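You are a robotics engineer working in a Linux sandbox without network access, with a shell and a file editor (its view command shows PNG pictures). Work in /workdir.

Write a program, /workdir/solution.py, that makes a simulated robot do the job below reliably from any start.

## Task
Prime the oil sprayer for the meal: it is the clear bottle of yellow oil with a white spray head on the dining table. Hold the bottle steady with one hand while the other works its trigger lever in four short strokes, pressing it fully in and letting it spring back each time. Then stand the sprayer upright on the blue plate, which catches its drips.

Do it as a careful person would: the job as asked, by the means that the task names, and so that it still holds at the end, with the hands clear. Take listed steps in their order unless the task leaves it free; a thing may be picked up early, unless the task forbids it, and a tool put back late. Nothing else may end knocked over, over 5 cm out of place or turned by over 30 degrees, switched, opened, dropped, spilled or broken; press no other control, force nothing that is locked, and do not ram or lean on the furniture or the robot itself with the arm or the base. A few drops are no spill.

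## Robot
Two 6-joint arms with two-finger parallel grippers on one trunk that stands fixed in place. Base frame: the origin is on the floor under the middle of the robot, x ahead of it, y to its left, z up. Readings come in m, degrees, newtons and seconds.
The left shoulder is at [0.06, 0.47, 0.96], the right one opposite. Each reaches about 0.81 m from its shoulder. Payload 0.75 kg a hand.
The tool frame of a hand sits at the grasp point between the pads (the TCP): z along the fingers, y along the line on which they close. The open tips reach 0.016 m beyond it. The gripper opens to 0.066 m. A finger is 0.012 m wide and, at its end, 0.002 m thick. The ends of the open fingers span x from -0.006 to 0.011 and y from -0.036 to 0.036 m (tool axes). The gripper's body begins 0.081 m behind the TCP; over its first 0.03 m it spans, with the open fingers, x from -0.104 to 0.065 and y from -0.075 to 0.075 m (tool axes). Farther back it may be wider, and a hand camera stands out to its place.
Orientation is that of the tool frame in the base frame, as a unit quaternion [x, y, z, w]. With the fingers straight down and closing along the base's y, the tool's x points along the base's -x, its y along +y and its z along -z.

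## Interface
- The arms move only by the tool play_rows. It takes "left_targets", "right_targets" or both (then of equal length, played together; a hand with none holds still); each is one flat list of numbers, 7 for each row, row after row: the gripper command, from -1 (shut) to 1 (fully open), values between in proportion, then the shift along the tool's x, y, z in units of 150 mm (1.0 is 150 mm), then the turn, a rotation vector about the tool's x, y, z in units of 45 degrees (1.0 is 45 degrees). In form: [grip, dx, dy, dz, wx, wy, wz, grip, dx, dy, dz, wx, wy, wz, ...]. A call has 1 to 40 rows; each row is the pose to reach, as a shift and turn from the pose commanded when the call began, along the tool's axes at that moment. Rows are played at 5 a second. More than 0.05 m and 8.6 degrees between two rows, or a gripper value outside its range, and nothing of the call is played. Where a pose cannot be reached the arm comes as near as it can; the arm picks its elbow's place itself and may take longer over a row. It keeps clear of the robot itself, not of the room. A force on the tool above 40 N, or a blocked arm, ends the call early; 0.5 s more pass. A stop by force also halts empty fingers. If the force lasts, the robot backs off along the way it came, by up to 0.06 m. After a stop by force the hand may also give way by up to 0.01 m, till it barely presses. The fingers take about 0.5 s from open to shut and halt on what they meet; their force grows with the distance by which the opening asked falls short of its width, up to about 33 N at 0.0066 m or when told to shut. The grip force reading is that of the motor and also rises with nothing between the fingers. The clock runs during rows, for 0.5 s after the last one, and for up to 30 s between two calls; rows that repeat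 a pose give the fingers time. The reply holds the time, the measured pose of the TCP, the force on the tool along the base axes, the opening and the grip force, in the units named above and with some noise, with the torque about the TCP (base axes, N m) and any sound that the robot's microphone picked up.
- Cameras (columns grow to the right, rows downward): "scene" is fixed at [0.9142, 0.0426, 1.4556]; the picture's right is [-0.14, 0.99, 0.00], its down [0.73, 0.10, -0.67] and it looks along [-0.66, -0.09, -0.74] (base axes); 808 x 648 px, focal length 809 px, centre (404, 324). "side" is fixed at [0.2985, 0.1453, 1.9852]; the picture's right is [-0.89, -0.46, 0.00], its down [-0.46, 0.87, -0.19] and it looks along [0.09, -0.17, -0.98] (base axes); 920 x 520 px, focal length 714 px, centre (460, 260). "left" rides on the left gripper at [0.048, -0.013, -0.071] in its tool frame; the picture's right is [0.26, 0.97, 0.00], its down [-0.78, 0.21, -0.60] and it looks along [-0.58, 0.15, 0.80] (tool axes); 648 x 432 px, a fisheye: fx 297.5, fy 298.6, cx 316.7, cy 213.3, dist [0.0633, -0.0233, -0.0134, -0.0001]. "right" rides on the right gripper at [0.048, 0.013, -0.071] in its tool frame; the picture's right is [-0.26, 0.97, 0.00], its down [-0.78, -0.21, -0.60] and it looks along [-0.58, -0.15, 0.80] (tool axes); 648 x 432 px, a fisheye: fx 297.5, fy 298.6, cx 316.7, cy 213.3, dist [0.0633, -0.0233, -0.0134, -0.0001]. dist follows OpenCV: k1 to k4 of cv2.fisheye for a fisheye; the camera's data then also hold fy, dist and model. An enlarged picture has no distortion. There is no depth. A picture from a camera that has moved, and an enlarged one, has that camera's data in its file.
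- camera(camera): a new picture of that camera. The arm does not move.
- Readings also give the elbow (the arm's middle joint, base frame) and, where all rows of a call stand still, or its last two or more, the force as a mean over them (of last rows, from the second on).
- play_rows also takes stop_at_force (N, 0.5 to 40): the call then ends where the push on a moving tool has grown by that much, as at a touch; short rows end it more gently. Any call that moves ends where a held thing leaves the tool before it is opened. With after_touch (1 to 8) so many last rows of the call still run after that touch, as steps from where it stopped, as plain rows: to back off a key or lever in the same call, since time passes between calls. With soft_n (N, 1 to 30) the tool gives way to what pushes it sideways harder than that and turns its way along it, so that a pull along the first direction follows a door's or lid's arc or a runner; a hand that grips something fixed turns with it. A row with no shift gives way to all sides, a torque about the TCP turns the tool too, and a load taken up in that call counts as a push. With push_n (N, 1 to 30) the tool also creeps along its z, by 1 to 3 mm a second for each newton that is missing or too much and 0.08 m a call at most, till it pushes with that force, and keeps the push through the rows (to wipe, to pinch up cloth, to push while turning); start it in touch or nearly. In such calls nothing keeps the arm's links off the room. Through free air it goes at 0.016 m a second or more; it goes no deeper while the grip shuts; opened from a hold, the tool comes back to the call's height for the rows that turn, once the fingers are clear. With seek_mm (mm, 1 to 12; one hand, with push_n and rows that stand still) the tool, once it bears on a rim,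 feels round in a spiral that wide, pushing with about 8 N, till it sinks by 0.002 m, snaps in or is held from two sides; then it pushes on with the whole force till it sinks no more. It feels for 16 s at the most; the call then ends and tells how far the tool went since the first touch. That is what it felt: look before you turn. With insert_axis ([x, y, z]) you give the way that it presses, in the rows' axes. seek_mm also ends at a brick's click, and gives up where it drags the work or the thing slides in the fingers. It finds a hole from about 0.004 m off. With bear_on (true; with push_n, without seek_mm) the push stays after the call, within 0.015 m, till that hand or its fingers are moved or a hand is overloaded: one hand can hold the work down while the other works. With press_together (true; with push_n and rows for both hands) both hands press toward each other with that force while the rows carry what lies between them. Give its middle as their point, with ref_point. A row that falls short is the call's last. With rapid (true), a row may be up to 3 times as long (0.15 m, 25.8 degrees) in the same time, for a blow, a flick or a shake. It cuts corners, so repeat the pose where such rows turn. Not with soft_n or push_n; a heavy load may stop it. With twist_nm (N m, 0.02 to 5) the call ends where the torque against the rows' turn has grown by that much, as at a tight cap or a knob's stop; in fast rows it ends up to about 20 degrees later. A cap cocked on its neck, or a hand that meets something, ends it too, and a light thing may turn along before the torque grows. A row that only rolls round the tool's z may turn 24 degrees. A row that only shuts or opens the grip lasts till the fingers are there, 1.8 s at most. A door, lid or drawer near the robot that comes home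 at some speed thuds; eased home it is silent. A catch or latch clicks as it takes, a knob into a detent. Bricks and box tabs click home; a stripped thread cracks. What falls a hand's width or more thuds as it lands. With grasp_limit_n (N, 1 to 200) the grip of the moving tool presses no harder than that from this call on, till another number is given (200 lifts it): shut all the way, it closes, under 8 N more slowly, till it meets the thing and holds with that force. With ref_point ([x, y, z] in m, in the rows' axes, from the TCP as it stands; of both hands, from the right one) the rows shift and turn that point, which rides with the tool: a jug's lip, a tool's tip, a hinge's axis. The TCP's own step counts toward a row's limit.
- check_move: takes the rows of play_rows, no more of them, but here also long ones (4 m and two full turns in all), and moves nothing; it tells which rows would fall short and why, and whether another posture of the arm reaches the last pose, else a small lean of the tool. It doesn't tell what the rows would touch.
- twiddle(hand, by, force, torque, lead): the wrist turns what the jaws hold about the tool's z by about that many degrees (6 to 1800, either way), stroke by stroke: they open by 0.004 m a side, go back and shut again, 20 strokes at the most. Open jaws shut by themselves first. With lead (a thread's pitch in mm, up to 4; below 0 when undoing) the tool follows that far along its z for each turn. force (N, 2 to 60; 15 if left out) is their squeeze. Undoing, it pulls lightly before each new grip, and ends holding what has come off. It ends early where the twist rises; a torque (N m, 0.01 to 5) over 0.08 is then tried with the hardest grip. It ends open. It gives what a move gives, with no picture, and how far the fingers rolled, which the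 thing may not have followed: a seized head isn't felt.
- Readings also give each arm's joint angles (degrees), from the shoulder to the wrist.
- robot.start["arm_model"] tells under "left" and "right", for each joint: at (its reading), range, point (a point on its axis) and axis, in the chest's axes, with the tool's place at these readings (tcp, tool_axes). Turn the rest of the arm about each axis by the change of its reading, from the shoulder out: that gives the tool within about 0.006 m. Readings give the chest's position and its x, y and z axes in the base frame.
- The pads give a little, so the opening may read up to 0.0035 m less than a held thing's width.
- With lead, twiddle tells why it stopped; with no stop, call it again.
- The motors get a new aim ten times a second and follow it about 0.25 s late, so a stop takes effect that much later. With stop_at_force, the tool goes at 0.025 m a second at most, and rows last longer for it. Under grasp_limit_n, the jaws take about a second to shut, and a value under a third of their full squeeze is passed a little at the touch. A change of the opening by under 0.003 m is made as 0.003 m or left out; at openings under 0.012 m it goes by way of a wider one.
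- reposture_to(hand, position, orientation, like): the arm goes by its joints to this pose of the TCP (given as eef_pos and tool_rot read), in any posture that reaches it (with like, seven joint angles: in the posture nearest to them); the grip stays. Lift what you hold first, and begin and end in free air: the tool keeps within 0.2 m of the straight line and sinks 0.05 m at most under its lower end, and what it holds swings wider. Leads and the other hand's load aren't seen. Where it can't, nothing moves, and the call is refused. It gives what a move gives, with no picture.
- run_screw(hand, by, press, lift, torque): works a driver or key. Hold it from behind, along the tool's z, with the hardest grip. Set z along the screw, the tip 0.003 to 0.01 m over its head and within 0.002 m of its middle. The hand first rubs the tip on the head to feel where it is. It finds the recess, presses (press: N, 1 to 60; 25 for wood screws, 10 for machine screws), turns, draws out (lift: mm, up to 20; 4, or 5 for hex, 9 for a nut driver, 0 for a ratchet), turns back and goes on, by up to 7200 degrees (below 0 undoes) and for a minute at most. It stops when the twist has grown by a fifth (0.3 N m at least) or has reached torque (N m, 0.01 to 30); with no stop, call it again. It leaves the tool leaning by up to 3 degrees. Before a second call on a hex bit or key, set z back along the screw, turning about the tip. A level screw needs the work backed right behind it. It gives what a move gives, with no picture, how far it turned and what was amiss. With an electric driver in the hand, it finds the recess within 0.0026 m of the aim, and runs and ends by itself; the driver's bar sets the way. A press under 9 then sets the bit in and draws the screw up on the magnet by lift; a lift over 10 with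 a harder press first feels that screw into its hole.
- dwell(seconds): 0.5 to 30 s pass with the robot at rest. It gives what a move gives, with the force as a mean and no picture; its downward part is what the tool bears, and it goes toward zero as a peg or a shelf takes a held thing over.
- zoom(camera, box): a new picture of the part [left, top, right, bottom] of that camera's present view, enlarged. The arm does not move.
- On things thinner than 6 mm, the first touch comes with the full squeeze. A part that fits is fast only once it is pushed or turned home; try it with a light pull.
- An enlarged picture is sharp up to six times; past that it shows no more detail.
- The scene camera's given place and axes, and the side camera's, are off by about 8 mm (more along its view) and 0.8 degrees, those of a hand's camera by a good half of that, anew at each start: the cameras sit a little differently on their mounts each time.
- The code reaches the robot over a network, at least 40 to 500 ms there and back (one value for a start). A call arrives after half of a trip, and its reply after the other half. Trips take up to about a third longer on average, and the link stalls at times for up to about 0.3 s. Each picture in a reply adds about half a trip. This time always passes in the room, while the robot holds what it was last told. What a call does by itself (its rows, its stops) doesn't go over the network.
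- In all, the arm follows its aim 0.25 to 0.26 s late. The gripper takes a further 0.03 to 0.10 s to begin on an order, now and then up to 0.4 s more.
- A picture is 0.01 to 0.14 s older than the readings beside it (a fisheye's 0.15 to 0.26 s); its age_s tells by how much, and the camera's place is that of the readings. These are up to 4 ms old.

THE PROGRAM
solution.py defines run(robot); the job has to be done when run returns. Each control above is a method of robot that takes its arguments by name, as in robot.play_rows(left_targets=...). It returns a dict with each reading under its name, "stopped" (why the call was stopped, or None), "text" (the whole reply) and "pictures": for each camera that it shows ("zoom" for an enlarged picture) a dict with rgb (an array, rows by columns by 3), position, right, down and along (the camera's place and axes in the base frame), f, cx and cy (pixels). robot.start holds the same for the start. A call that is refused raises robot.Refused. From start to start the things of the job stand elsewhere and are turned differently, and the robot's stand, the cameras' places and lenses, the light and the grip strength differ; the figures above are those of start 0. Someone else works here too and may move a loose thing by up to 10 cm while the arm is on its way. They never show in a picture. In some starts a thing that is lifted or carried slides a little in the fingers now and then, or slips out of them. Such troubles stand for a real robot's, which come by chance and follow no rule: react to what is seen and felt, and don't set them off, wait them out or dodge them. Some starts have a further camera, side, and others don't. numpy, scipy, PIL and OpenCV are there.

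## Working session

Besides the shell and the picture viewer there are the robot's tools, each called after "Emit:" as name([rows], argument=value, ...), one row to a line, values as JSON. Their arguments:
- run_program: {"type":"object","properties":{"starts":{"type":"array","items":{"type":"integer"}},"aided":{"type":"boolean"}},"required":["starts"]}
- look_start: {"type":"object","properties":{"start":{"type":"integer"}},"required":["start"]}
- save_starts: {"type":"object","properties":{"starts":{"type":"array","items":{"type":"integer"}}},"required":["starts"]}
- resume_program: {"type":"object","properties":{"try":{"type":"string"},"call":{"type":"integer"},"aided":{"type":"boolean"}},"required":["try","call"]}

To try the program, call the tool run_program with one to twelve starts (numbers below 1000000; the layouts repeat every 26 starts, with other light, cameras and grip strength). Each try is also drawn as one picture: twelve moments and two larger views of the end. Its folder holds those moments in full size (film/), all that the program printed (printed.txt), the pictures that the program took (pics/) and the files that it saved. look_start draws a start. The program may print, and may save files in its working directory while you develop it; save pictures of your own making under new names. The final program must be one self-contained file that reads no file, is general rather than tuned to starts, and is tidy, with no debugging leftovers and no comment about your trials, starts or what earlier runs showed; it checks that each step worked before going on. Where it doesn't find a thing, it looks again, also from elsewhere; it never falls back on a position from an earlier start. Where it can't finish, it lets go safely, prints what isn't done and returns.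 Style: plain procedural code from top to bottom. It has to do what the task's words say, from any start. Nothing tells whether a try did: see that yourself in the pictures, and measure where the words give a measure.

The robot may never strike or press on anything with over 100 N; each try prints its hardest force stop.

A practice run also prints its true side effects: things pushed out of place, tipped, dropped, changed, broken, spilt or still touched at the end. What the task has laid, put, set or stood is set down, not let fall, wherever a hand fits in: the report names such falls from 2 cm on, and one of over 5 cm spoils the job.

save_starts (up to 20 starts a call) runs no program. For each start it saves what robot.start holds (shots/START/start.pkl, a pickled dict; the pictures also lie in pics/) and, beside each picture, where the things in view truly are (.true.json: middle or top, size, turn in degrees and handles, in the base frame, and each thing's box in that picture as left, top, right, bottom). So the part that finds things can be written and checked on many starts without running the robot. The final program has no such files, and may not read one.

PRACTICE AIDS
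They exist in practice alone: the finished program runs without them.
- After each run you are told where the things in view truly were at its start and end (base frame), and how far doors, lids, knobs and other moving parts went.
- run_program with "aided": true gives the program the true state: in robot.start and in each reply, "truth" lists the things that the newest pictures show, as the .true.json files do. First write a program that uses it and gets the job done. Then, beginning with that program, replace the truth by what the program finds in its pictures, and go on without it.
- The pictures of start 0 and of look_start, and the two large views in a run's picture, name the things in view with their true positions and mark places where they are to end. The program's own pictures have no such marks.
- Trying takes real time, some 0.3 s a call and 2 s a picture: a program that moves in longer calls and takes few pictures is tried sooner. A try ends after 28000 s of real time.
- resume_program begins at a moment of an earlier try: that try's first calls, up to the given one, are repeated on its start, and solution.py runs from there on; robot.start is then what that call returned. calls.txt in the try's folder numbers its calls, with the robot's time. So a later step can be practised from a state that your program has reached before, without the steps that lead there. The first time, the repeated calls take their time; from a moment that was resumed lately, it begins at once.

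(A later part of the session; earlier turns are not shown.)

```bash
cd /workdir; cat src/20_motion.py; cat src/30_plan.py
```

```text
# ---------------------------------------------------------------- the arms

def aim(direction, pitch):
    """Tool axes for fingers that point along an azimuth, pitch degrees below level, camera underneath."""
    return turn("z", direction) @ turn("y", 90 + pitch)


def forward(hand, joints):
    """Tool pose for the angles of base, shoulder, elbow and the three wrist joints."""
    base, shoulder, elbow, twist, bend, roll = joints
    upper = turn("z", base) @ turn("y", shoulder)
    fore = upper @ turn("y", elbow)
    tool = fore @ turn("ZYZ", [twist, bend, roll])
    return SHOULDER[hand] + upper @ UPPER_ARM + FOREARM * fore[:, 2] + HAND * tool[:, 2], tool


def inverse(hand, tcp, tool):
    """Joint angles for a tool pose, with the elbow up and the wrist bent upward, as work at the table needs."""
    wrist = tcp - HAND * tool[:, 2] - SHOULDER[hand]
    stretch, upper = np.linalg.norm(wrist), np.linalg.norm(UPPER_ARM)
    slope = np.degrees(np.arccos(wrist[2] / stretch))

    def corner(near, far):
        return np.degrees(np.arccos(np.clip((near ** 2 + stretch ** 2 - far ** 2) / (2 * near * stretch), -1, 1)))

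    shoulder = slope - corner(upper, FOREARM) - np.degrees(np.arcsin(UPPER_ARM[0] / upper))
    fore = slope + corner(FOREARM, upper)
    rest = (turn("z", azimuth(wrist)) @ turn("y", fore)).T @ tool
    return np.array([azimuth(wrist), shoulder, fore - shoulder, azimuth(-rest[:, 2]),
                     -np.degrees(np.arccos(np.clip(rest[2, 2], -1, 1))), azimuth(rest[2] * [1, -1, 0])])


def raised(hand, pose):
    """Joint angles that have the wrist as at a pose, but high above everything on the table."""
    return np.append(inverse(hand, pose[0] + CLEARANCE * UP, pose[1])[:3], inverse(hand, *pose)[3:])


def burden(hand, pose):
    """A measure of the weight on the shoulder. Not far above HARDEST_LIFT, it can hold the bottle but not raise it."""
    tcp, wrist = (np.linalg.norm((pose[0] - back * pose[1][:, 2] - SHOULDER[hand])[:2]) for back in (0, HAND))
    return (turn("y", inverse(hand, *pose)[1]) @ UPPER_ARM)[0] + wrist + 2 * tcp


def call(job, name, **arguments):
    reply = getattr(job.robot, name)(**arguments)
    if "left_eef_pos" in reply:
        job.readings = reply
    return reply


def pose_of(job, hand):
    return (np.array(job.readings[hand + "_eef_pos"]),
            Rotation.from_quat(job.readings[hand + "_tool_rot"]).as_matrix())


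def joints_of(job, hand):
    return inverse(hand, *pose_of(job, hand))


def rotation_vector(matrix):
    return Rotation.from_matrix(matrix).as_rotvec()


def pose_error(job, hand, goal):
    """The shift and the turn (rotation vector) that would take a hand to a goal pose."""
    tcp, tool = pose_of(job, hand)
    return np.array([goal[0] - tcp, rotation_vector(goal[1] @ tool.T)])


def push_lead(hand, joints, force, offset=(0, 0, 0)):
    """How far each joint must be led, in degrees, for the tool to exert a force at an offset along its axes."""
    places = [tcp + tool @ offset for tcp, tool in
              (forward(hand, joints + np.degrees(step)) for step in 1e-4 * np.eye(7, 6))]
    return GIVE * ((places[:6] - places[6]) @ force) / 1e-4


def sag(job, hand, joints):
    """The lead with which an arm stays at these joint angles under its own weight and its load."""
    return SAG + job.trim[hand] + push_lead(hand, joints, WEIGHT * UP * (hand == job.holder))


def travel(job, hand, joints, halvings=2):
    """Swing an arm through free air to the given joint angles, in shorter legs if one is refused."""
    lead = SAG + np.clip(SLACK_GAIN * (joints - joints_of(job, hand)), -SLACK, SLACK)
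    tcp, tool = forward(hand, joints + lead)
    try:
        reply = call(job, "reposture_to", hand=hand, position=tcp.tolist(),
                     orientation=Rotation.from_matrix(tool).as_quat().tolist(),
                     like=np.insert(joints * MIRROR[hand], 2, 0).tolist())
    except job.robot.Refused as refusal:
        if not halvings:
            raise Trouble(f"the {hand} arm finds no way: {refusal}") from refusal
        halfway = (np.delete(job.readings[hand + "_joint angles"], 2) * MIRROR[hand] + joints) / 2
        for leg in (halfway, joints):
            travel(job, hand, leg, halvings - 1)
        return
    job.lead[hand], job.trim[hand] = lead, np.zeros(6)
    if reply["stopped"]:
        raise Trouble(f"the {hand} arm was stopped on its way: {reply['stopped']}")


def descend(job, hand, pose):
    """Take a hand from up high to a pose near the table, coming down from straight above."""
    travel(job, hand, raised(hand, pose))
    job.low[hand] = True
    travel(job, hand, inverse(hand, *pose))


def play(job, aims, **options):
    """Take arms through lists of joint aims, the first of which is the one that they have now."""
    targets = {}
    for hand, (start, *rest) in aims.items():
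        origin, axes = forward(hand, start)
        poses = (forward(hand, joints) for joints in rest)
        steps = [np.append((tcp - origin) @ axes, rotation_vector(axes.T @ tool)) for tcp, tool in poses]
        targets[hand + "_targets"] = np.insert(steps / ROW_UNITS, 0, job.grip[hand], 1).ravel().tolist()
    stopped = call(job, "play_rows", **targets, **options)["stopped"]
    for hand in aims:
        joints = joints_of(job, hand)
        balance = sag(job, hand, joints)
        job.lead[hand] = balance + np.clip(aims[hand][-1] - joints - balance, -SLACK, SLACK) * (not stopped)
    return stopped


def drive(job, hand, goal, speed, **options):
    """Play one straight move and return why it was stopped, if it was.

    Friction leaves every joint some slack: each is led by that much the way it has to go, and let go at the end.
    """
    (tcp, tool), (shift, twist) = pose_of(job, hand), pose_error(job, hand, goal)
    rows = int(np.clip(np.ceil(5 * (np.linalg.norm(shift) + 0.3 * np.linalg.norm(twist)) / speed), 2, 36))
    joints = joints_of(job, hand)
    aims = [joints + job.lead[hand]]
    slack = job.lead[hand] - sag(job, hand, joints)
    for phase in np.linspace(0, 1, rows + 1)[1:]:
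        part = phase - 0.1 * np.sin(2 * np.pi * phase)
        before, joints = joints, inverse(hand, tcp + part * shift, spin(part * twist) @ tool)
        slack = np.clip(slack + SLACK_GAIN * (joints - before), -SLACK, SLACK)
        aims.append(joints + sag(job, hand, joints) + slack)
    return play(job, {hand: aims + [aims[-1]] * 3 + [aims[-1] - slack]}, **options)


def overburdened(job, hand):
    return hand == job.holder and burden(hand, pose_of(job, hand)) > HARDEST_LIFT


def spare_shoulder(job, hand, goal):
    """The goal, put a little farther out if that saves an overburdened shoulder from having to rise."""
    base, shoulder = joints_of(job, hand)[:2]
    for farther in np.arange(0, 0.021, 0.002) * overburdened(job, hand):
        eased = goal[0] + farther * heading(base), goal[1]
        if inverse(hand, *eased)[1] > shoulder:
            return eased
    return goal


def move(job, hand, goal, speed, tolerance):
    """Move in a straight line and correct until the readings show the hand at its goal.

    What shoulder and elbow fall short by is put down to gravity and kept as a trim for the moves that follow.
    """
    for _ in range(5):
        goal = spare_shoulder(job, hand, goal)
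        if np.linalg.norm(pose_error(job, hand, goal) * [[1], [0.1]], axis=1).max() < tolerance:
            return
        stopped = drive(job, hand, goal, speed)
        if stopped:
            raise Trouble(f"a move of the {hand} hand was stopped: {stopped}")
        shortfall = (inverse(hand, *goal) - joints_of(job, hand)) * (SAG != 0)
        job.trim[hand] = np.clip(job.trim[hand] + 0.6 * shortfall, -1.5, 1.5)
    if np.linalg.norm(pose_error(job, hand, goal)[0]) > tolerance + 0.006:
        raise Trouble(f"the {hand} hand does not get to its goal")


def set_grip(job, hand, grip):
    job.grip[hand] = grip
    call(job, "play_rows", **{hand + "_targets": [grip, 0, 0, 0, 0, 0, 0] * 4})


# ---------------------------------------------------------------- planning

def hold_pose(foot, direction, standoff=0.0):
    """The tool pose for a grasp round the glass from the side, or for a place short of it."""
    return foot + GRASP_HEIGHT * UP - standoff * heading(direction), aim(direction, GRASP_PITCH)


def backed_off(pose, rise):
    """The pose from which a hand takes its first look, before it goes in to a working pose."""
    direction = azimuth(pose[1][:, 2])
    return pose[0] + rise * UP - LOOK_DISTANCE * heading(direction), aim(direction, LOOK_PITCH)


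def trigger_tip(sprayer):
    return sprayer["foot"] + sprayer["axes"] @ PRESS_POINT


def press_pose(sprayer, skew, standoff=0.0):
    """The tool pose that has the side of the fingers ready before the trigger, or a place short of it.

    skew is the angle from the holding hand's direction to the nozzle. Whatever it is, the two hands face
    each other, so that the push goes straight onto a holding finger and does not tip the bottle between the pads.
    """
    side = np.sign(skew)
    axes = sprayer["axes"] @ turn("z", 90 * side - skew)
    return (trigger_tip(sprayer) + axes @ [READY_GAP, side * (PRESS_OVERLAP - standoff), 0],
            axes @ turn("y", PRESS_ROLL) @ aim(side * (90 + FINGER_WEDGE), PRESS_PITCH))


def viewing_pose(hand, sprayer, skew, standoff=0.115):
    """The press pose, moved back and aside so that the hand's camera has the sprayer between the open fingers."""
    place, attitude = press_pose(sprayer, skew, standoff)
    aside = 0.068 * np.sign(skew) - 0.016 * SIDE[hand]
    return place + aside * attitude[:, 1] - 0.02 * UP, attitude


def stretch_of(hand, pose):
    return np.linalg.norm(pose[0] - HAND * pose[1][:, 2] - SHOULDER[hand])


def strain(hand, pose):
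    """A cost that grows as an arm nears its limits and is infinite beyond them."""
    stretch = stretch_of(hand, pose)
    _, shoulder, _, twist, bend, _ = inverse(hand, *pose)
    excess = np.array([1 - (LONGEST_STRETCH - stretch) / 0.07, (0.3 - stretch) / 0.1, (shoulder - 50) / 13,
                       (abs(twist) - 115) / 35, (-bend - 70) / 30])
    return np.inf if excess.max() > 1 else (np.maximum(excess, 0) ** 2).sum()


def hold_cost(scene, hand, foot, direction, standoff=0.0, easy=EASY_LIFT):
    """The cost of holding the bottle at a spot, with room for the hand to come and go by standoff."""
    trail = foot - np.arange(0.04, 0.13 + standoff, 0.02)[:, None] * heading(direction)
    room = np.linalg.norm((scene.obstacles[:, None] - trail)[..., :2], axis=2).min(initial=1) - OBSTACLE_RADIUS
    if room < 0.03 or trail[-1, 0] < PLATFORM_FRONT + 0.02:
        return np.inf
    pose = hold_pose(foot, direction)
    return max(strain(hand, pose), strain(hand, backed_off(pose, 0.02)) if standoff else 0) \
        + 2 * (max(0.08 - room, 0) / 0.04) ** 2 + (max(burden(hand, pose) - easy, 0) / 0.05) ** 2


def grasp_costs(scene, hand, foot, easy=EASY_LIFT):
    return np.array([hold_cost(scene, hand, foot, direction, 0.1, easy) for direction in DIRECTIONS])


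def way_clear(scene, hand, start, end):
    """Whether the held bottle can go straight from one (foot, direction) to another."""
    return all(np.isfinite(hold_cost(scene, hand, start[0] + part * (end[0] - start[0]),
                                     start[1] + part * (end[1] - start[1])))
               for part in np.linspace(0.15, 0.85, 6))


def leverage(foot, direction):
    """The longer of the lever arms that a push in a direction has about the arms' base joints."""
    return max(abs(np.cross(foot - shoulder, heading(direction))[2]) for shoulder in SHOULDER.values())


def spare_spots(scene):
    """Where the bottle can stand beside the plate: on bare table, or on the way to where it was found."""
    way = (scene.home - scene.plate) * [1, 1, 0]
    spots = [*scene.room, *(scene.plate + away * unit(way) for away in np.arange(0.015, np.linalg.norm(way) + 0.02, 0.03))]
    return [spot for spot in spots if np.linalg.norm(spot - scene.plate) > PLATE_RADIUS + 0.055]


def choose_station(scene, hand, skew):
    """The cheapest (cost, foot, direction) at which one hand holds the bottle for the other to press.

    skew is the angle from the holding hand's direction to the nozzle.
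    """
    stations = []
    for foot in (scene.plate, scene.plate + 0.02 * heading(azimuth(SHOULDER[hand] - scene.plate)), *spare_spots(scene)):
        for direction in -SIDE[hand] * np.arange(50, 131, 2.5):
            sprayer = upright(foot + HOVER * UP, direction + skew)
            poses = press_pose(sprayer, skew), backed_off(viewing_pose(OTHER[hand], sprayer, skew, 0), -0.01)
            cost = hold_cost(scene, hand, foot, direction, easy=HARDEST_LIFT) + 5 * np.linalg.norm(foot - scene.plate) \
                + (max(leverage(foot, direction + 90) - 0.44, 0) / 0.04) ** 2 \
                + max(strain(OTHER[hand], pose) for pose in poses)
            stations.append((cost, foot, direction))
    return min(stations, key=lambda station: station[0])


def choose_placing(scene, hand, direction):
    """The cheapest (cost, foot, direction) with which a hand that points in a direction stands the bottle on the plate."""
    costs = grasp_costs(scene, hand, scene.plate, EASY_LOWERING) + np.abs(DIRECTIONS - direction) / 100
    return costs.min(), scene.plate, DIRECTIONS[costs.argmin()]


def plan_grasp(scene, primed, tried):
    """The next grasp: the one that finishes the job or, failing that, one that stands the bottle handier.

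    To be primed, the bottle has to be held with its trigger to one side of the hand.
    What remains to be done is costed for each spot (first axis) and each way the nozzle may point (second axis).
    A grasp costs more each time that it has been tried at this spot.
    """
    nozzles, nozzle = np.arange(0, 360, 5), round(scene.nozzle / 5) % 72
    skews = (nozzles[:, None] - DIRECTIONS) // 5 % 72
    spots = [scene.foot, *spare_spots(scene)]
    costs = {hand: np.array([grasp_costs(scene, hand, spot) for spot in spots]) for hand in SIDE}
    for hand, direction, foot in tried:
        costs[hand][0] += 0.7 * (np.abs(DIRECTIONS - direction) < 12) * (np.linalg.norm(foot - scene.foot) < 0.04)
    remaining = np.full((len(spots), len(nozzles)), np.inf)
    options = []
    for hand in SIDE:
        placing = choose_placing(scene, hand, -90 * SIDE[hand])
        for skew in (90, -90):
            cost, foot, direction = (0, *placing[1:]) if primed else choose_station(scene, hand, skew)
            askew = wrap(nozzles[skews] - skew) * (not primed)
            total = cost + placing[0] + costs[hand][:, None] + np.where(np.abs(askew) > 7, np.inf, (askew / 8) ** 2)
            remaining = np.minimum(remaining, total.min(2))
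            options += [(value, hand, grasp, foot, direction, True) for grasp, value in zip(DIRECTIONS, total[0, nozzle])]
    for _ in range(3):
        onward = REGRASP_COST + maximum_filter1d(remaining, 3, mode="wrap")
        leaving = {hand: costs[hand][:, None] + onward[:, (nozzles[:, None] + DIRECTIONS) // 5 % 72] for hand in SIDE}
        for hand in SIDE:
            remaining = np.minimum(remaining, (costs[hand][:, None] + leaving[hand].min((0, 2))[skews]).min(2))
    for hand in SIDE:
        for spot, ending in zip(spots, leaving[hand]):
            total = costs[hand][0][:, None] + ending[skews[nozzle]] + np.abs(DIRECTIONS - DIRECTIONS[:, None]) / 200 \
                + np.linalg.norm(spot - scene.foot)
            options += [(total[i, k], hand, DIRECTIONS[i], spot, DIRECTIONS[k], False) for i, k in np.argwhere(total < np.inf)]
    for cost, hand, grasp, foot, direction, final in sorted(options, key=lambda option: option[0]):
        if cost < np.inf and way_clear(scene, hand, (scene.foot, grasp), (foot, direction)):
            return SimpleNamespace(hand=hand, grasp=grasp, foot=foot, direction=direction, final=final, cost=cost)
    raise Trouble("no hand can take the sprayer where it stands")
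```

```bash
cd /workdir; cat src/40_job.py
```

```text
# ---------------------------------------------------------------- surveying the table

def look(job, camera):
    view = make_view(call(job, "camera", camera=camera)["pictures"][camera], job.gains[camera])
    if camera not in SIDE:
        return view
    return mounted(view, job.mounts[camera], *pose_of(job, camera), job.readings[camera + "_opening"])


def park(job, hand, lookout):
    joints = lookout * MIRROR[hand]
    if np.linalg.norm(pose_error(job, hand, forward(hand, joints))) > 0.05:
        travel(job, hand, joints)


def slide_to_level(view, foot, level):
    """Where a bottle's foot is, given its height: one picture tells little of its distance."""
    ray = foot - view["eye"]
    return foot + ray * (level - foot[2]) / ray[2]


def survey(job):
    """Find the sprayer, its nozzle, the plate and the obstacles, looking from more places if need be.

    A hand's camera is centimetres off from afar, so all views are shifted to agree on the sprayer's place,
    with the scene camera if it sees it. Returns None if the sprayer or the plate is not in sight.
    """
    free = [hand for hand in ("right", "left") if hand != job.holder]
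    level = held_foot(job)[2] if job.holder else TABLE
    sightings = []
    for lookout in LOOKOUTS:
        for hand in free:
            park(job, hand, lookout)
        for camera in ("scene", *free):
            view = look(job, camera)
            fit = search_sprayer(view, level, 2 + 5 * (camera in SIDE) + 3 * bool(job.holder))
            if fit and not (job.holder and np.linalg.norm(fit["foot"] - held_foot(job)) > 0.12):
                sightings.append(SimpleNamespace(view=view, fit=fit, fixed=camera == "scene",
                                                 foot=slide_to_level(view, fit["foot"], level)))
        if not sightings:
            continue
        clearest = max(sightings, key=lambda seen: merit(seen.fit))
        agreeing = [seen for seen in sightings if np.linalg.norm(seen.foot - clearest.foot) < 0.11]
        agreeing.sort(key=lambda seen: (seen.fixed, merit(seen.fit)), reverse=True)
        views = [dict(seen.view, eye=seen.view["eye"] + agreeing[0].foot - seen.foot) for seen in agreeing]
        plate = next((middle for middle, score in map(search_plate, views) if score > 0.45), None)
        scores = sum(nozzle_scores(seen.view, seen.fit) for seen in agreeing)
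        nozzle = NOZZLE_ANGLES[scores.argmax()]
        lead = scores.max() - scores[np.abs(wrap(NOZZLE_ANGLES - nozzle)) > 30].max()
        sure = agreeing[0].fixed and (lead > 2 or job.strokes == STROKES)
        if plate is not None and (sure or job.holder or lookout is LOOKOUTS[-1]):
            foot = on_table(agreeing[0].foot)
            return SimpleNamespace(foot=foot, nozzle=nozzle, plate=plate, fixed=agreeing[0].fixed,
                                   home=job.scene.home if job.scene else foot, room=search_room(views, foot, plate),
                                   obstacles=np.concatenate([search_obstacles(view, foot) for view in views]))
    return None


# ---------------------------------------------------------------- holding the bottle

def on_table(point):
    return np.append(point[:2], TABLE)


def direction_of(job, hand):
    return azimuth(pose_of(job, hand)[1][:, 2])


def held_sprayer(job):
    """The pose of the held bottle by the holding arm's readings."""
    tcp, tool = pose_of(job, job.holder)
    return {"foot": tcp + tool @ job.held["foot"], "axes": tool @ job.held["axes"], "pressed": 0.0}


def held_foot(job):
    """Where the held bottle's foot is in the survey's frame."""
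    return held_sprayer(job)["foot"] - job.shift


def held_skew(job):
    """The angle from the holding hand's direction to the nozzle."""
    return wrap(azimuth(held_sprayer(job)["axes"][:, 0]) - direction_of(job, job.holder))


def remember_hold(job, sprayer):
    tcp, tool = pose_of(job, job.holder)
    job.held = {"foot": (sprayer["foot"] - tcp) @ tool, "axes": tool.T @ sprayer["axes"]}


def measure_hold(job, turned=False):
    """See how the bottle sits in the hand, its nozzle too if it may have turned; returns the view."""
    view = look(job, job.holder)
    sprayer = fit_sprayer(view, held_sprayer(job), (0.01, 0.01, 0.03), 14)
    needed = WEAK_MERIT
    if merit(sprayer) < needed:
        sprayer, needed = fit_sprayer(view, held_sprayer(job), (0.015, 0.015, 0.03), 35), FAIR_MERIT
    if merit(sprayer) < needed or job.readings[job.holder + "_opening"] < HEAD_RADIUS:
        raise Trouble("the bottle is not seen between the fingers")
    if turned:
        angle = NOZZLE_ANGLES[nozzle_scores(view, sprayer).argmax()]
        sprayer["axes"] = sprayer["axes"] @ turn("z", angle - azimuth(sprayer["axes"][:, 0]))
        sprayer = refine_sprayer(view, sprayer, ["oil", "head", "nozzle", "trigger"], (0.003, 1, 5, 0.01), [4, 3, 2])
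    remember_hold(job, sprayer)
    return view


def grip_is_firm(job):
    """Whether the bottle still sits where the fingers closed on it."""
    axis = job.held["axes"][:, 2]
    return (np.linalg.norm(job.held["foot"] + GRASP_HEIGHT * axis) < 0.012
            and axis @ aim(0, GRASP_PITCH)[2] > np.cos(np.radians(12))
            and abs(job.readings[job.holder + "_opening"] - HELD_OPENING) < 0.005)


def has_moved(job):
    """Whether the scene camera now sees the sprayer somewhere else than it did in the survey."""
    view = look(job, "scene")
    fit = job.scene.fixed and search_sprayer(view, TABLE, 2)
    return bool(fit) and np.linalg.norm(slide_to_level(view, fit["foot"], TABLE) - job.scene.foot) > 0.025


def grasp(job, hand, direction):
    """Close a hand round the glass, steering by its own camera. The open fingers clear it by 3 mm."""
    sprayer = upright(job.scene.foot, job.scene.nozzle)
    descend(job, hand, backed_off(hold_pose(sprayer["foot"], direction), 0.02))
    if has_moved(job):
        raise Trouble("the sprayer has been moved")
    standoff = LOOK_DISTANCE
    for _ in range(10):
        sprayer = fit_sprayer(look(job, hand), sprayer, 0.008 + 2.6 * standoff ** 2, 4 + 20 * standoff)
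        if merit(sprayer) < (FAIR_MERIT if standoff == LOOK_DISTANCE else WEAK_MERIT):
            raise Trouble("the sprayer is not where it was")
        if standoff == LOOK_DISTANCE:
            sprayer["foot"][2] = max(sprayer["foot"][2], TABLE - 0.01)
        lean = spin(np.cross(UP, sprayer["axes"][:, 2]))
        place, attitude = hold_pose(np.zeros(3), direction, standoff)
        offset = pose_error(job, hand, (sprayer["foot"] + lean @ place, attitude))[0] @ attitude
        if standoff > 0.05 or (np.abs(offset) < [0.005, 0.0015 if standoff else 0.004, 0.005]).all():
            if not standoff:
                break
            standoff = next(nearer for nearer in (0.08, 0.033, 0.0) if nearer < standoff)
        place, attitude = hold_pose(np.zeros(3), direction, standoff)
        goal = sprayer["foot"] + lean @ place, lean @ attitude
        drive(job, hand, goal, 0.04 + standoff / 2)
        move(job, hand, goal, 0.04, 0.004)
    else:
        raise Trouble("the fingers do not get round the bottle")
    set_grip(job, hand, -1)
    job.holder = hand
    job.shift = sprayer["foot"] - job.scene.foot
    job.plumb = sprayer["axes"][:, 2], direction
    remember_hold(job, sprayer)
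    measure_hold(job, turned=True)
    if not grip_is_firm(job):
        raise Trouble("the bottle sits badly between the fingers")


def carry_pose(job, foot, direction):
    """The tool pose that has the held bottle upright, with its foot at a place of the survey's frame.

    What stood upright at the grasp leans a little by the arm's readings; part of that error turns with the hand.
    """
    attitude, (plumb, grasped) = aim(direction, GRASP_PITCH), job.plumb
    plumb = unit(plumb + turn("z", direction - grasped) @ plumb)
    attitude = spin(np.cross(attitude @ job.held["axes"][:, 2], plumb)) @ attitude
    return foot + job.shift - attitude @ job.held["foot"], attitude


def can_stand(job, shift=0):
    """Whether there is level ground under the held bottle, or so far beside it, and not the rim of the plate."""
    return not 0.035 < np.linalg.norm(on_table(held_foot(job) + shift) - job.scene.plate) < PLATE_RADIUS + 0.04


def draw_in(job):
    """Slide a bottle that stands too far out to be lifted a little way toward the shoulder."""
    hand = job.holder
    for _ in range(4):
        inward = -0.015 * heading(joints_of(job, hand)[0])
        if not (overburdened(job, hand) and can_stand(job, inward) and grip_is_firm(job)):
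            return
        tcp, tool = pose_of(job, hand)
        drive(job, hand, (tcp + inward + 0.002 * UP, tool), 0.03)
        measure_hold(job)


def carry(job, foot, direction):
    """Lift the bottle and take it over a spot in short legs, checking the hold after each."""
    hand = job.holder
    start, facing = on_table(held_foot(job)), direction_of(job, hand)
    legs = int(np.ceil(max(np.linalg.norm(foot - start) / LEG, abs(direction - facing) / 30, 1)))
    for part in np.linspace(0, 1, legs + 1):
        for _ in range(3):
            waypoint = start + part * (foot - start) + HOVER * UP
            move(job, hand, carry_pose(job, waypoint, facing + part * (direction - facing)), 0.06, 0.005)
            measure_hold(job)
            if not grip_is_firm(job) and can_stand(job):
                raise Trouble("the bottle has slid in the fingers")
            if held_foot(job)[2] > TABLE + HOVER - 0.01:
                break
        else:
            raise Trouble("the bottle does not stay up")


def bring(job, choose, tolerance):
    """Carry the bottle to the place that choose names, until a look shows it there and the plate where it was."""
    for _ in range(4):
        cost, foot, direction = choose()
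        if not np.isfinite(cost):
            raise Trouble("the holding hand does not reach the place where the bottle has to go")
        carry(job, foot, direction)
        seen = survey(job)
        if not seen:
            return
        plate = seen.plate if seen.fixed else job.scene.plate
        reached = plate + seen.foot - seen.plate
        error = np.linalg.norm(reached - foot) + np.linalg.norm(plate - job.scene.plate)
        job.shift = job.shift + on_table(held_foot(job)) - reached
        job.scene.plate = plate
        if error < tolerance:
            return


def bring_over_plate(job):
    bring(job, lambda: choose_placing(job.scene, job.holder, direction_of(job, job.holder)), 0.015)


def straighten(job):
    """Turn the hand so that a bottle that has tipped between the pads hangs upright again."""
    hand = job.holder
    for _ in range(3):
        measure_hold(job)
        foot = held_foot(job)
        goal = carry_pose(job, np.append(foot[:2], max(foot[2], TABLE + 0.02)), direction_of(job, hand))
        if np.linalg.norm(pose_error(job, hand, goal)[1]) < np.radians(4):
            return
        move(job, hand, goal, 0.04, 0.005)


def set_down(job):
    """Lower the bottle in short steps until something bears it, take the pressure off again and open the hand."""
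    hand = job.holder
    goal, tool = pose_of(job, hand)
    for _ in range(18):
        before, goal = pose_of(job, hand)[0][2], goal - 0.01 * UP
        drive(job, hand, (goal, tool), 0.02)
        height = pose_of(job, hand)[0][2]
        if (before - height < 0.003 and height - goal[2] > 0.017) or job.readings[hand + "_opening"] < HEAD_RADIUS:
            break
    else:
        raise Trouble("the bottle finds nothing to stand on")
    job.holder = None
    travel(job, hand, joints_of(job, hand))
    set_grip(job, hand, 1)


def withdraw(job, hand):
    """Draw an empty hand back along its fingers, raise it clear of the table and open it.

    A hand that has worked the trigger first steps aside from it.
    """
    tcp, tool = pose_of(job, hand)
    if job.holder:
        tcp = tcp + 0.015 * held_sprayer(job)["axes"][:, 0]
        drive(job, hand, (tcp, tool), 0.05)
    back = tcp - 0.09 * heading(direction_of(job, hand)), tool
    drive(job, hand, back, 0.05)
    travel(job, hand, raised(hand, back))
    job.low[hand] = False
    if job.grip[hand] < 1:
        set_grip(job, hand, 1)


def let_go(job):
    """Stand the bottle on level ground, if it is held, and take both hands away from the table."""
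    holder = job.holder
    for hand in SIDE:
        if job.low[hand] and hand != holder:
            withdraw(job, hand)
    if not holder:
        return
    if not can_stand(job):
        with suppress(Trouble):
            bring_over_plate(job)
    if job.readings[holder + "_opening"] > HEAD_RADIUS:
        with suppress(Trouble):
            straighten(job)
        set_down(job)
    else:
        job.holder = None
        set_grip(job, holder, 1)
    withdraw(job, holder)


# ---------------------------------------------------------------- working the trigger

def trigger_angle(job):
    """How far the trigger is pressed, in degrees, as the holding hand's camera sees it."""
    view = measure_hold(job)
    sprayer = refine_sprayer(view, held_sprayer(job), ["oil", "neck"], (0.003, 2, 1, 0.01), [6, 4, 3, 2])
    scores = {}
    for twist, angle in grid(span(6, 2), np.arange(-3, 24.0)):
        trial = dict(sprayer, axes=sprayer["axes"] @ turn("z", twist), pressed=angle)
        scores[twist, angle] = -0.02 * twist ** 2
        for name in ("nozzle", "trigger"):
            points, outward = placed_outline(view, trial, name)
            edges = edge_profiles(view, points, outward, 2, "lab")[2]
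            scores[twist, angle] += (edges @ [0.1, 0.25, 0.3, 0.25, 0.1] - 0.3) @ in_sight(view, points)
    twist, angle = max(scores, key=scores.get)
    sprayer = dict(sprayer, axes=sprayer["axes"] @ turn("z", twist), pressed=angle)
    sprayer = refine_sprayer(view, sprayer, list(CUES), (0.001, 0.5, 2, 2), [2, 2, 2])
    remember_hold(job, sprayer)
    return sprayer["pressed"]


def sight_trigger(job, hand, skew):
    """Bring the free hand to where its camera shows the held sprayer well; returns the sprayer as seen from there.

    If the trigger turns out to be too far for that arm, the holding hand brings it nearer.
    """
    sprayer = upright(held_foot(job), azimuth(held_sprayer(job)["axes"][:, 0]))
    descend(job, hand, backed_off(viewing_pose(hand, sprayer, skew, 0), -0.01))
    for near in range(6):
        view = look(job, hand)
        seen = fit_sprayer(view, sprayer, 0.025 if near else 0.06, 7)
        if merit(seen) < WEAK_MERIT:
            break
        seen = refine_sprayer(view, seen, list(CUES), (0.004, 3, 1, 0.01), [4, 3, 2, 2])
        surprise = trigger_tip(seen) - trigger_tip(sprayer)
        sprayer["foot"] += surprise
        excess = stretch_of(hand, press_pose(sprayer, skew)) - LONGEST_STRETCH
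        if excess > 0.003:
            nearer = -(excess + 0.005) * heading(inverse(hand, *press_pose(sprayer, skew))[0])
            carry(job, on_table(held_foot(job)) + nearer, direction_of(job, job.holder))
            sprayer["foot"] += nearer
        elif near and np.linalg.norm(surprise) < 0.012:
            return seen
        move(job, hand, viewing_pose(hand, sprayer, skew), 0.08, 0.004)
    raise Trouble("the free hand does not find the trigger")


def approach_trigger(job, hand, skew):
    """Close the free hand and line it up with the trigger; returns the pose to press from.

    The bottle hangs upright, so a lean that it seems to have is an error in the hand's readings,
    and the way to the trigger is turned back by as much.
    """
    sprayer = sight_trigger(job, hand, skew)
    way = trigger_tip(sprayer) - pose_of(job, hand)[0]
    sprayer["foot"] += spin(np.cross(sprayer["axes"][:, 2], UP)) @ way - way
    set_grip(job, hand, -1)
    move(job, hand, press_pose(sprayer, skew, 0.055), 0.08, 0.004)
    return press_pose(sprayer, skew)


def stroke(job, hand, side):
    """Press the trigger ever harder until it is seen at its stop or goes no farther, and let it spring back.

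    The pressing hand swings about its wrist while both arms brace against the force.
    """
    holder, (tcp, tool) = job.holder, pose_of(job, hand)
    outward, axis = side * pose_of(job, holder)[1][:, 1], held_sprayer(job)["axes"][:, 2]
    joints = {name: joints_of(job, name) for name in SIDE}
    brace = {hand: push_lead(hand, joints[hand], -outward),
             holder: push_lead(holder, joints[holder], outward, trigger_tip(job.held))}
    now = rest = {name: joints[name] + job.lead[name] for name in SIDE}
    angle, gentler = 0, job.push
    try:
        while True:
            swung = spin(side * (0.022 + 0.0006 * job.push) / HAND * axis) @ tool
            aims = {name: rest[name] + job.push * brace[name] for name in SIDE}
            aims[hand] += inverse(hand, tcp + HAND * (swung - tool)[:, 2], swung) - joints[hand]
            stopped = play(job, {name: np.linspace(now[name], aims[name], 5) for name in SIDE})
            now = {name: joints_of(job, name) + job.lead[name] for name in SIDE} if stopped else aims
            before, angle = angle, trigger_angle(job)
            last_try = stopped or job.push >= HARDEST_PUSH or not grip_is_firm(job)
            at_stop = max(angle, before) > TRIGGER_IN and (angle - before < 0.6 or last_try)
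            if at_stop:
                job.fully_in, job.push = min(max(angle, before) - 0.6, job.fully_in), gentler
            if at_stop or angle > job.fully_in:
                job.strokes += 1
                return
            if last_try or (angle < TRIGGER_OUT / 2 and job.push > 12):
                raise Trouble("the trigger does not go fully in")
            gentler = job.push
            job.push = min(job.push + np.clip(0.03 * job.push * (20 - angle), 2, 4.5), HARDEST_PUSH)
    finally:
        play(job, {name: np.linspace(now[name], rest[name], 5) for name in SIDE})


def prime(job):
    """Work the trigger until the sprayer has had all its strokes."""
    hand, skew = OTHER[job.holder], held_skew(job)
    place, attitude = approach_trigger(job, hand, skew)
    place -= trigger_tip(held_sprayer(job))
    job.fully_in, job.push = TRIGGER_STOP, LIGHTEST_PUSH
    while True:
        if trigger_angle(job) > TRIGGER_OUT:
            raise Trouble("the trigger has not sprung back")
        if job.strokes == STROKES:
            break
        if not grip_is_firm(job):
            raise Trouble("the bottle has slid in the fingers")
        move(job, hand, (place + trigger_tip(held_sprayer(job)), attitude), 0.08, 0.003)
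        stroke(job, hand, np.sign(skew))
    withdraw(job, hand)


# ---------------------------------------------------------------- the job

def begin(robot):
    job = SimpleNamespace(robot=robot, readings=robot.start, scene=None, holder=None,
                          strokes=0, tried=[], fruitless=0,
                          grip=dict.fromkeys(SIDE, 1), low=dict.fromkeys(SIDE, False),
                          lead=dict.fromkeys(SIDE, np.zeros(6)), trim=dict.fromkeys(SIDE, np.zeros(6)))
    pictures = robot.start["pictures"]
    job.gains = {camera: colour_gains(pictures[camera]["rgb"]) for camera in ("scene", *SIDE)}
    job.mounts = {hand: calibrate_mount(make_view(pictures[hand], job.gains[hand]), *pose_of(job, hand),
                                        robot.start[hand + "_opening"]) for hand in SIDE}
    return job


def handle_sprayer(job):
    """Take the sprayer and finish the job with it, or else bring it where it stands handier for the next grasp."""
    plan = plan_grasp(job.scene, job.strokes == STROKES, job.tried)
    job.tried.append((plan.hand, plan.grasp, job.scene.foot))
    job.fruitless += 1
    grasp(job, plan.hand, plan.grasp)
    job.fruitless = 0
    draw_in(job)
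    if not plan.final:
        bring(job, lambda: (0, plan.foot, plan.direction), 0.02)
        return
    if job.strokes < STROKES:
        skew = held_skew(job)
        if abs(abs(skew) - 90) > GREATEST_SKEW:
            raise Trouble("the trigger does not point to the side of the holding hand")
        bring(job, lambda: choose_station(job.scene, plan.hand, skew), 0.025)
        prime(job)
    bring_over_plate(job)


def run(robot):
    job = begin(robot)
    for attempt in range(ATTEMPTS + 1):
        placed = False
        try:
            let_go(job)
            scene = survey(job) or survey(job)
            placed = scene is not None and np.linalg.norm(scene.foot - scene.plate) < 0.04
            if placed and job.strokes == STROKES:
                print("The sprayer is primed and stands on the blue plate.")
                return
            if not scene or attempt >= ATTEMPTS - 1 or job.fruitless == FRUITLESS_GRASPS:
                break
            job.scene = scene
            handle_sprayer(job)
        except (Trouble, robot.Refused) as trouble:
            print(f"Starting again: {trouble}")
    if job.strokes < STROKES:
        print(f"Not done: {STROKES - job.strokes} of the {STROKES} strokes are missing.")
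    if not placed:
        print("Not done: the sprayer is not seen standing on the blue plate.")
```

```bash
cd /workdir; cat tools/t_near.py; cat dev/log.py; cat tools/ed.py; ls runs | tail -20
```

```text
import sys; sys.path.insert(0,'/workdir/tools')
from common import *
from multiprocessing import Pool
S=load_src(); np.set_printoptions(suppress=True,linewidth=200,precision=1)
J=[]
for r in sorted(glob.glob('/workdir/runs/0*/data.pkl')):
    n=r.split('/')[-2]
    if int(n[:3])<int(sys.argv[1]): continue
    D=run_data(r[:-9]); J+=[(n,i,e) for i,e in enumerate(D) if e['tag'].endswith('approach_trigger') and e.get('fits') and e['fits'][0]['args'][0]<.05][:6]
def one(j):
    n,i,e=j; v=view_of(S,e); st=e['fits'][0]['start']; R=st['axes']; out=[]
    for lower in('oil','neck'):
        q=S.fit_sprayer(v,st,.025,9,lower); q2=S.refine_sprayer(v,q,list(S.CUES),(0.004,3,2,0.01),[4,3,2,2])
        out.append(f"m{S.merit(q):.1f} tip{(S.trigger_tip(q2)-S.trigger_tip(st))@R*1e3} lean{np.degrees(q2['axes'][:,2]@R)[:2]} q{np.array([q2['quality'].get(k,0) for k in S.CUES])}")
    return f"{n}:{i} "+' | '.join(out),draw(S,v,q2,list(S.CUES))
with Pool(2) as pool: R=pool.map(one,J)
for r in R: print(r[0])
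pickle.dump(R,open('/tmp/near.pkl','wb')); montage([R[k][1] for k in np.linspace(0,len(R)-1,9).astype(int)],3,'/tmp/a.png')


# ======== dev logging
import pickle, time as _time, traceback
np.set_printoptions(suppress=True,linewidth=200)
LOG=open('log.txt','w'); DATA=[]; TRUTH={}; STACK=[]
_print=print
def log(*a): LOG.write('  '*len(STACK)+' '.join(map(str,a))+'\n'); LOG.flush()
def print(*a): log('PRINT',*a); _print(*a)
def tr():
    o=TRUTH.get('oil sprayer')
    if not o: return ''
    a=np.radians(o['yaw']); return f"[true ({o['centre'][0]+0.004*np.cos(a):.3f},{o['centre'][1]+0.004*np.sin(a):.3f},{o['foot_top_z'][0]:.3f}) nz {wrap(o['yaw']+180):.0f} tilt {o.get('tilt')} trig {TRUTH.get('oil sprayer trigger',{}).get('now')}]"
_call=call; NCALL=[0]
def call(job,name,**k):
    r=_call(job,name,**k); NCALL[0]+=1
    TRUTH.update({t['name']:t for t in r.get('truth',[])})
    if r.get('stopped'): log('STOPPED',name,r['stopped'],'|',r.get('text','')[:300])
    if name=='camera':
        pic=dict(r['pictures'][k['camera']]); cv2.imwrite(f'd{len(DATA):03d}.png',pic.pop('rgb')[:,:,::-1],[cv2.IMWRITE_PNG_COMPRESSION,1]); log(f'pic {len(DATA)}',k['camera']) if 0 else None
        DATA.append(dict(n=NCALL[0],tag='/'.join(STACK),cam=k['camera'],pic=pic,readings={a:b for a,b in job.readings.items() if a not in('pictures','arm_model')},truth=dict(TRUTH),held=getattr(job,'held',None),holder=getattr(job,'holder',None),gains=job.gains,mounts=job.mounts))
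    else:
        t=r.get('text','')
        for l in t.split('\n'):
            if 'out of reach' in l: log('REACH',l)
        if 'sound' in t.lower() or 'microphone' in t.lower(): log('SOUND',[l for l in t.split('\n') if 'sound' in l.lower() or 'microphone' in l.lower()])
    return r
def _wrap(name,after=None):
    f=globals()[name]
    def g(*a,**k):
        log(f'>{name} #{NCALL[0]}',*[np.round(x,3) if isinstance(x,(np.ndarray,float)) else x for x in a if isinstance(x,(str,int,float,np.ndarray,np.integer))]); STACK.append(name)
        try: r=f(*a,**k)
        except Trouble as e: raise
        finally: STACK.pop()
        if after: log(f'<{name}',after(r,*a))
        return r
    globals()[name]=g
def _after(name,after):
    f=globals()[name]
    def g(*a,**k):
        r=f(*a,**k); log(name,after(r,*a,**k)); return r
    globals()[name]=g
def ps(p): return f'[{len(DATA)-1}] None' if p is None else f"[{len(DATA)-1}] foot {np.round(p['foot'],4)} lean {np.round(np.degrees(p['axes'][:2,2]),1)} nz {azimuth(p['axes'][:,0]):.1f} q {([round(float(v),2) for v in p.get('quality',{}).values()])}"
def hs(job,h): return f"{h[0]} {np.round(job.readings[h+'_eef_pos'],3)} F{np.round(job.readings[h+'_force']).astype(int)} o{job.readings[h+'_opening']}"
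def inh(job): 
    a=job.held['axes']; return f"grip point in tool {np.round((job.held['foot']+GRASP_HEIGHT*a[:,2])*1e3,1)} axis {np.round(np.degrees(a[:,2]),1)} nozzle {np.degrees(np.arctan2(a[1,0],a[2,0])):.1f}"
_after('drive',lambda r,job,h,g,*a,**k:f"{hs(job,h)} err {np.round(-pose_error(job,h,g)[0]*1e3,1)} {np.round(-np.degrees(pose_error(job,h,g)[1]),1)} t{job.readings['t']} {tr()}")
_after('travel',lambda r,job,h,g,*a:f"{hs(job,h)} err {np.round(-pose_error(job,h,forward(h,g))[0]*1e3,1)} q{job.readings[h+'_joint angles']} t{job.readings['t']}")
_after('set_grip',lambda r,job,h,g:f"{hs(job,h)} {tr()}")
_after('search_sprayer',lambda r,*a:ps(r))
_fit=fit_sprayer
def fit_sprayer(*a):
    r=_fit(*a); DATA[-1].setdefault('fits',[]).append(dict(start=a[1],args=a[2:],result=r))
    if 'survey' not in STACK and 'prime' not in STACK or 'approach_trigger' in STACK or merit(r)<2.1 and 'survey' not in STACK: log('fit',ps(r))
    return r
_after('search_plate',lambda r,*a:f"{np.round(r[0],3)} {r[1]:.2f} true {TRUTH.get('side plate',{}).get('centre')}")
_after('plan_grasp',lambda r,*a:str(r).replace('np.float64','').replace('np.int64',''))
_after('trigger_angle',lambda r,job:f"{r} {inh(job)} {tr()} [{len(DATA)-1}] push {job.push:.1f} F {[np.round(np.linalg.norm(job.readings[h+'_force'])) .item() for h in SIDE]} o{job.readings[job.holder+'_opening']} ")
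_mh=measure_hold
def measure_hold(job,**k):
    r=_mh(job,**k)
    if 'prime' not in STACK: log('hold',inh(job),f"z{held_foot(job)[2]:.3f}",tr())
    return r
_dr=drive; JOINTS=[]
def drive(job,h,g,*a,**k):
    q0=joints_of(job,h); trim=job.trim[h].copy(); r=_dr(job,h,g,*a,**k)
    JOINTS.append(dict(hand=h,q0=q0,goal=inverse(h,*g),q=joints_of(job,h),trim=trim,holder=job.holder==h,tag='/'.join(STACK)))
    return r

_wrap('survey',lambda s,job:'None' if not s else f"foot {np.round(s.foot,3)} nz {s.nozzle} plate {np.round(s.plate,3)} obst {len(s.obstacles)} {tr()}")
_wrap('grasp',lambda r,job,*a:f"{inh(job)} shift {np.round(job.shift,3)} {tr()}")
_wrap('approach_trigger',lambda r,*a:np.round(r[0],4))
for n in ('carry','prime','set_down','straighten','withdraw','stroke'): _wrap(n)
_run=run
def run(robot):
    TRUTH.update({t['name']:t for t in robot.start.get('truth',[])}); t0=_time.process_time()
    try: _run(robot)
    except Exception as e: log(traceback.format_exc()); _print('EXC',repr(e)[:200])
    log('END calls',NCALL[0],'cpu',round(_time.process_time()-t0,1),tr())
    pickle.dump(DATA,open('data.pkl','wb')); pickle.dump(JOINTS,open('joints.pkl','wb'))
_wrap('draw_in')
_ss=spare_shoulder
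def spare_shoulder(job,h,g):
    r=_ss(job,h,g)
    if overburdened(job,h): log('burden',round(burden(h,pose_of(job,h)),3),'eased',np.round((r[0]-g[0])*1e3,1),'shoulder',joints_of(job,h)[1].round(1),'->',inverse(h,*r)[1].round(1))
    return r
_after('has_moved',lambda r,job:r)
_after('sight_trigger',lambda r,*a:ps(r))
import re
def sub(f,a,b):
    f='/workdir/src/'+f; s=open(f).read(); assert s.count(a)==1,(f,a,s.count(a)); open(f,'w').write(s.replace(a,b))
def func(f,name,text):
    """replace a whole top-level function (text '' deletes it)"""
    f='/workdir/src/'+f; s=open(f).read(); m=re.search(r'^def '+name+r'\(.*?(?=^\S|\Z)(?<=\n)',s[:],re.S|re.M)
    i=s.index('\ndef '+name+'(')+1; j=re.search(r'\n\n\n(?=\S)|\Z',s[i:]).start()+i
    open(f,'w').write(s[:i]+text.strip('\n')+(s[j:] if j<len(s) else '\n') if text else s[:i]+s[j+3:])
028_start12
028_start16
028_start19
028_start20
028_start23
029_start23
030_start23
031_start11
031_start15
031_start2
031_start21
031_start22
031_start5
032_start11
032_start14
032_start15
032_start17
032_start7
032_start9
033_start17
```

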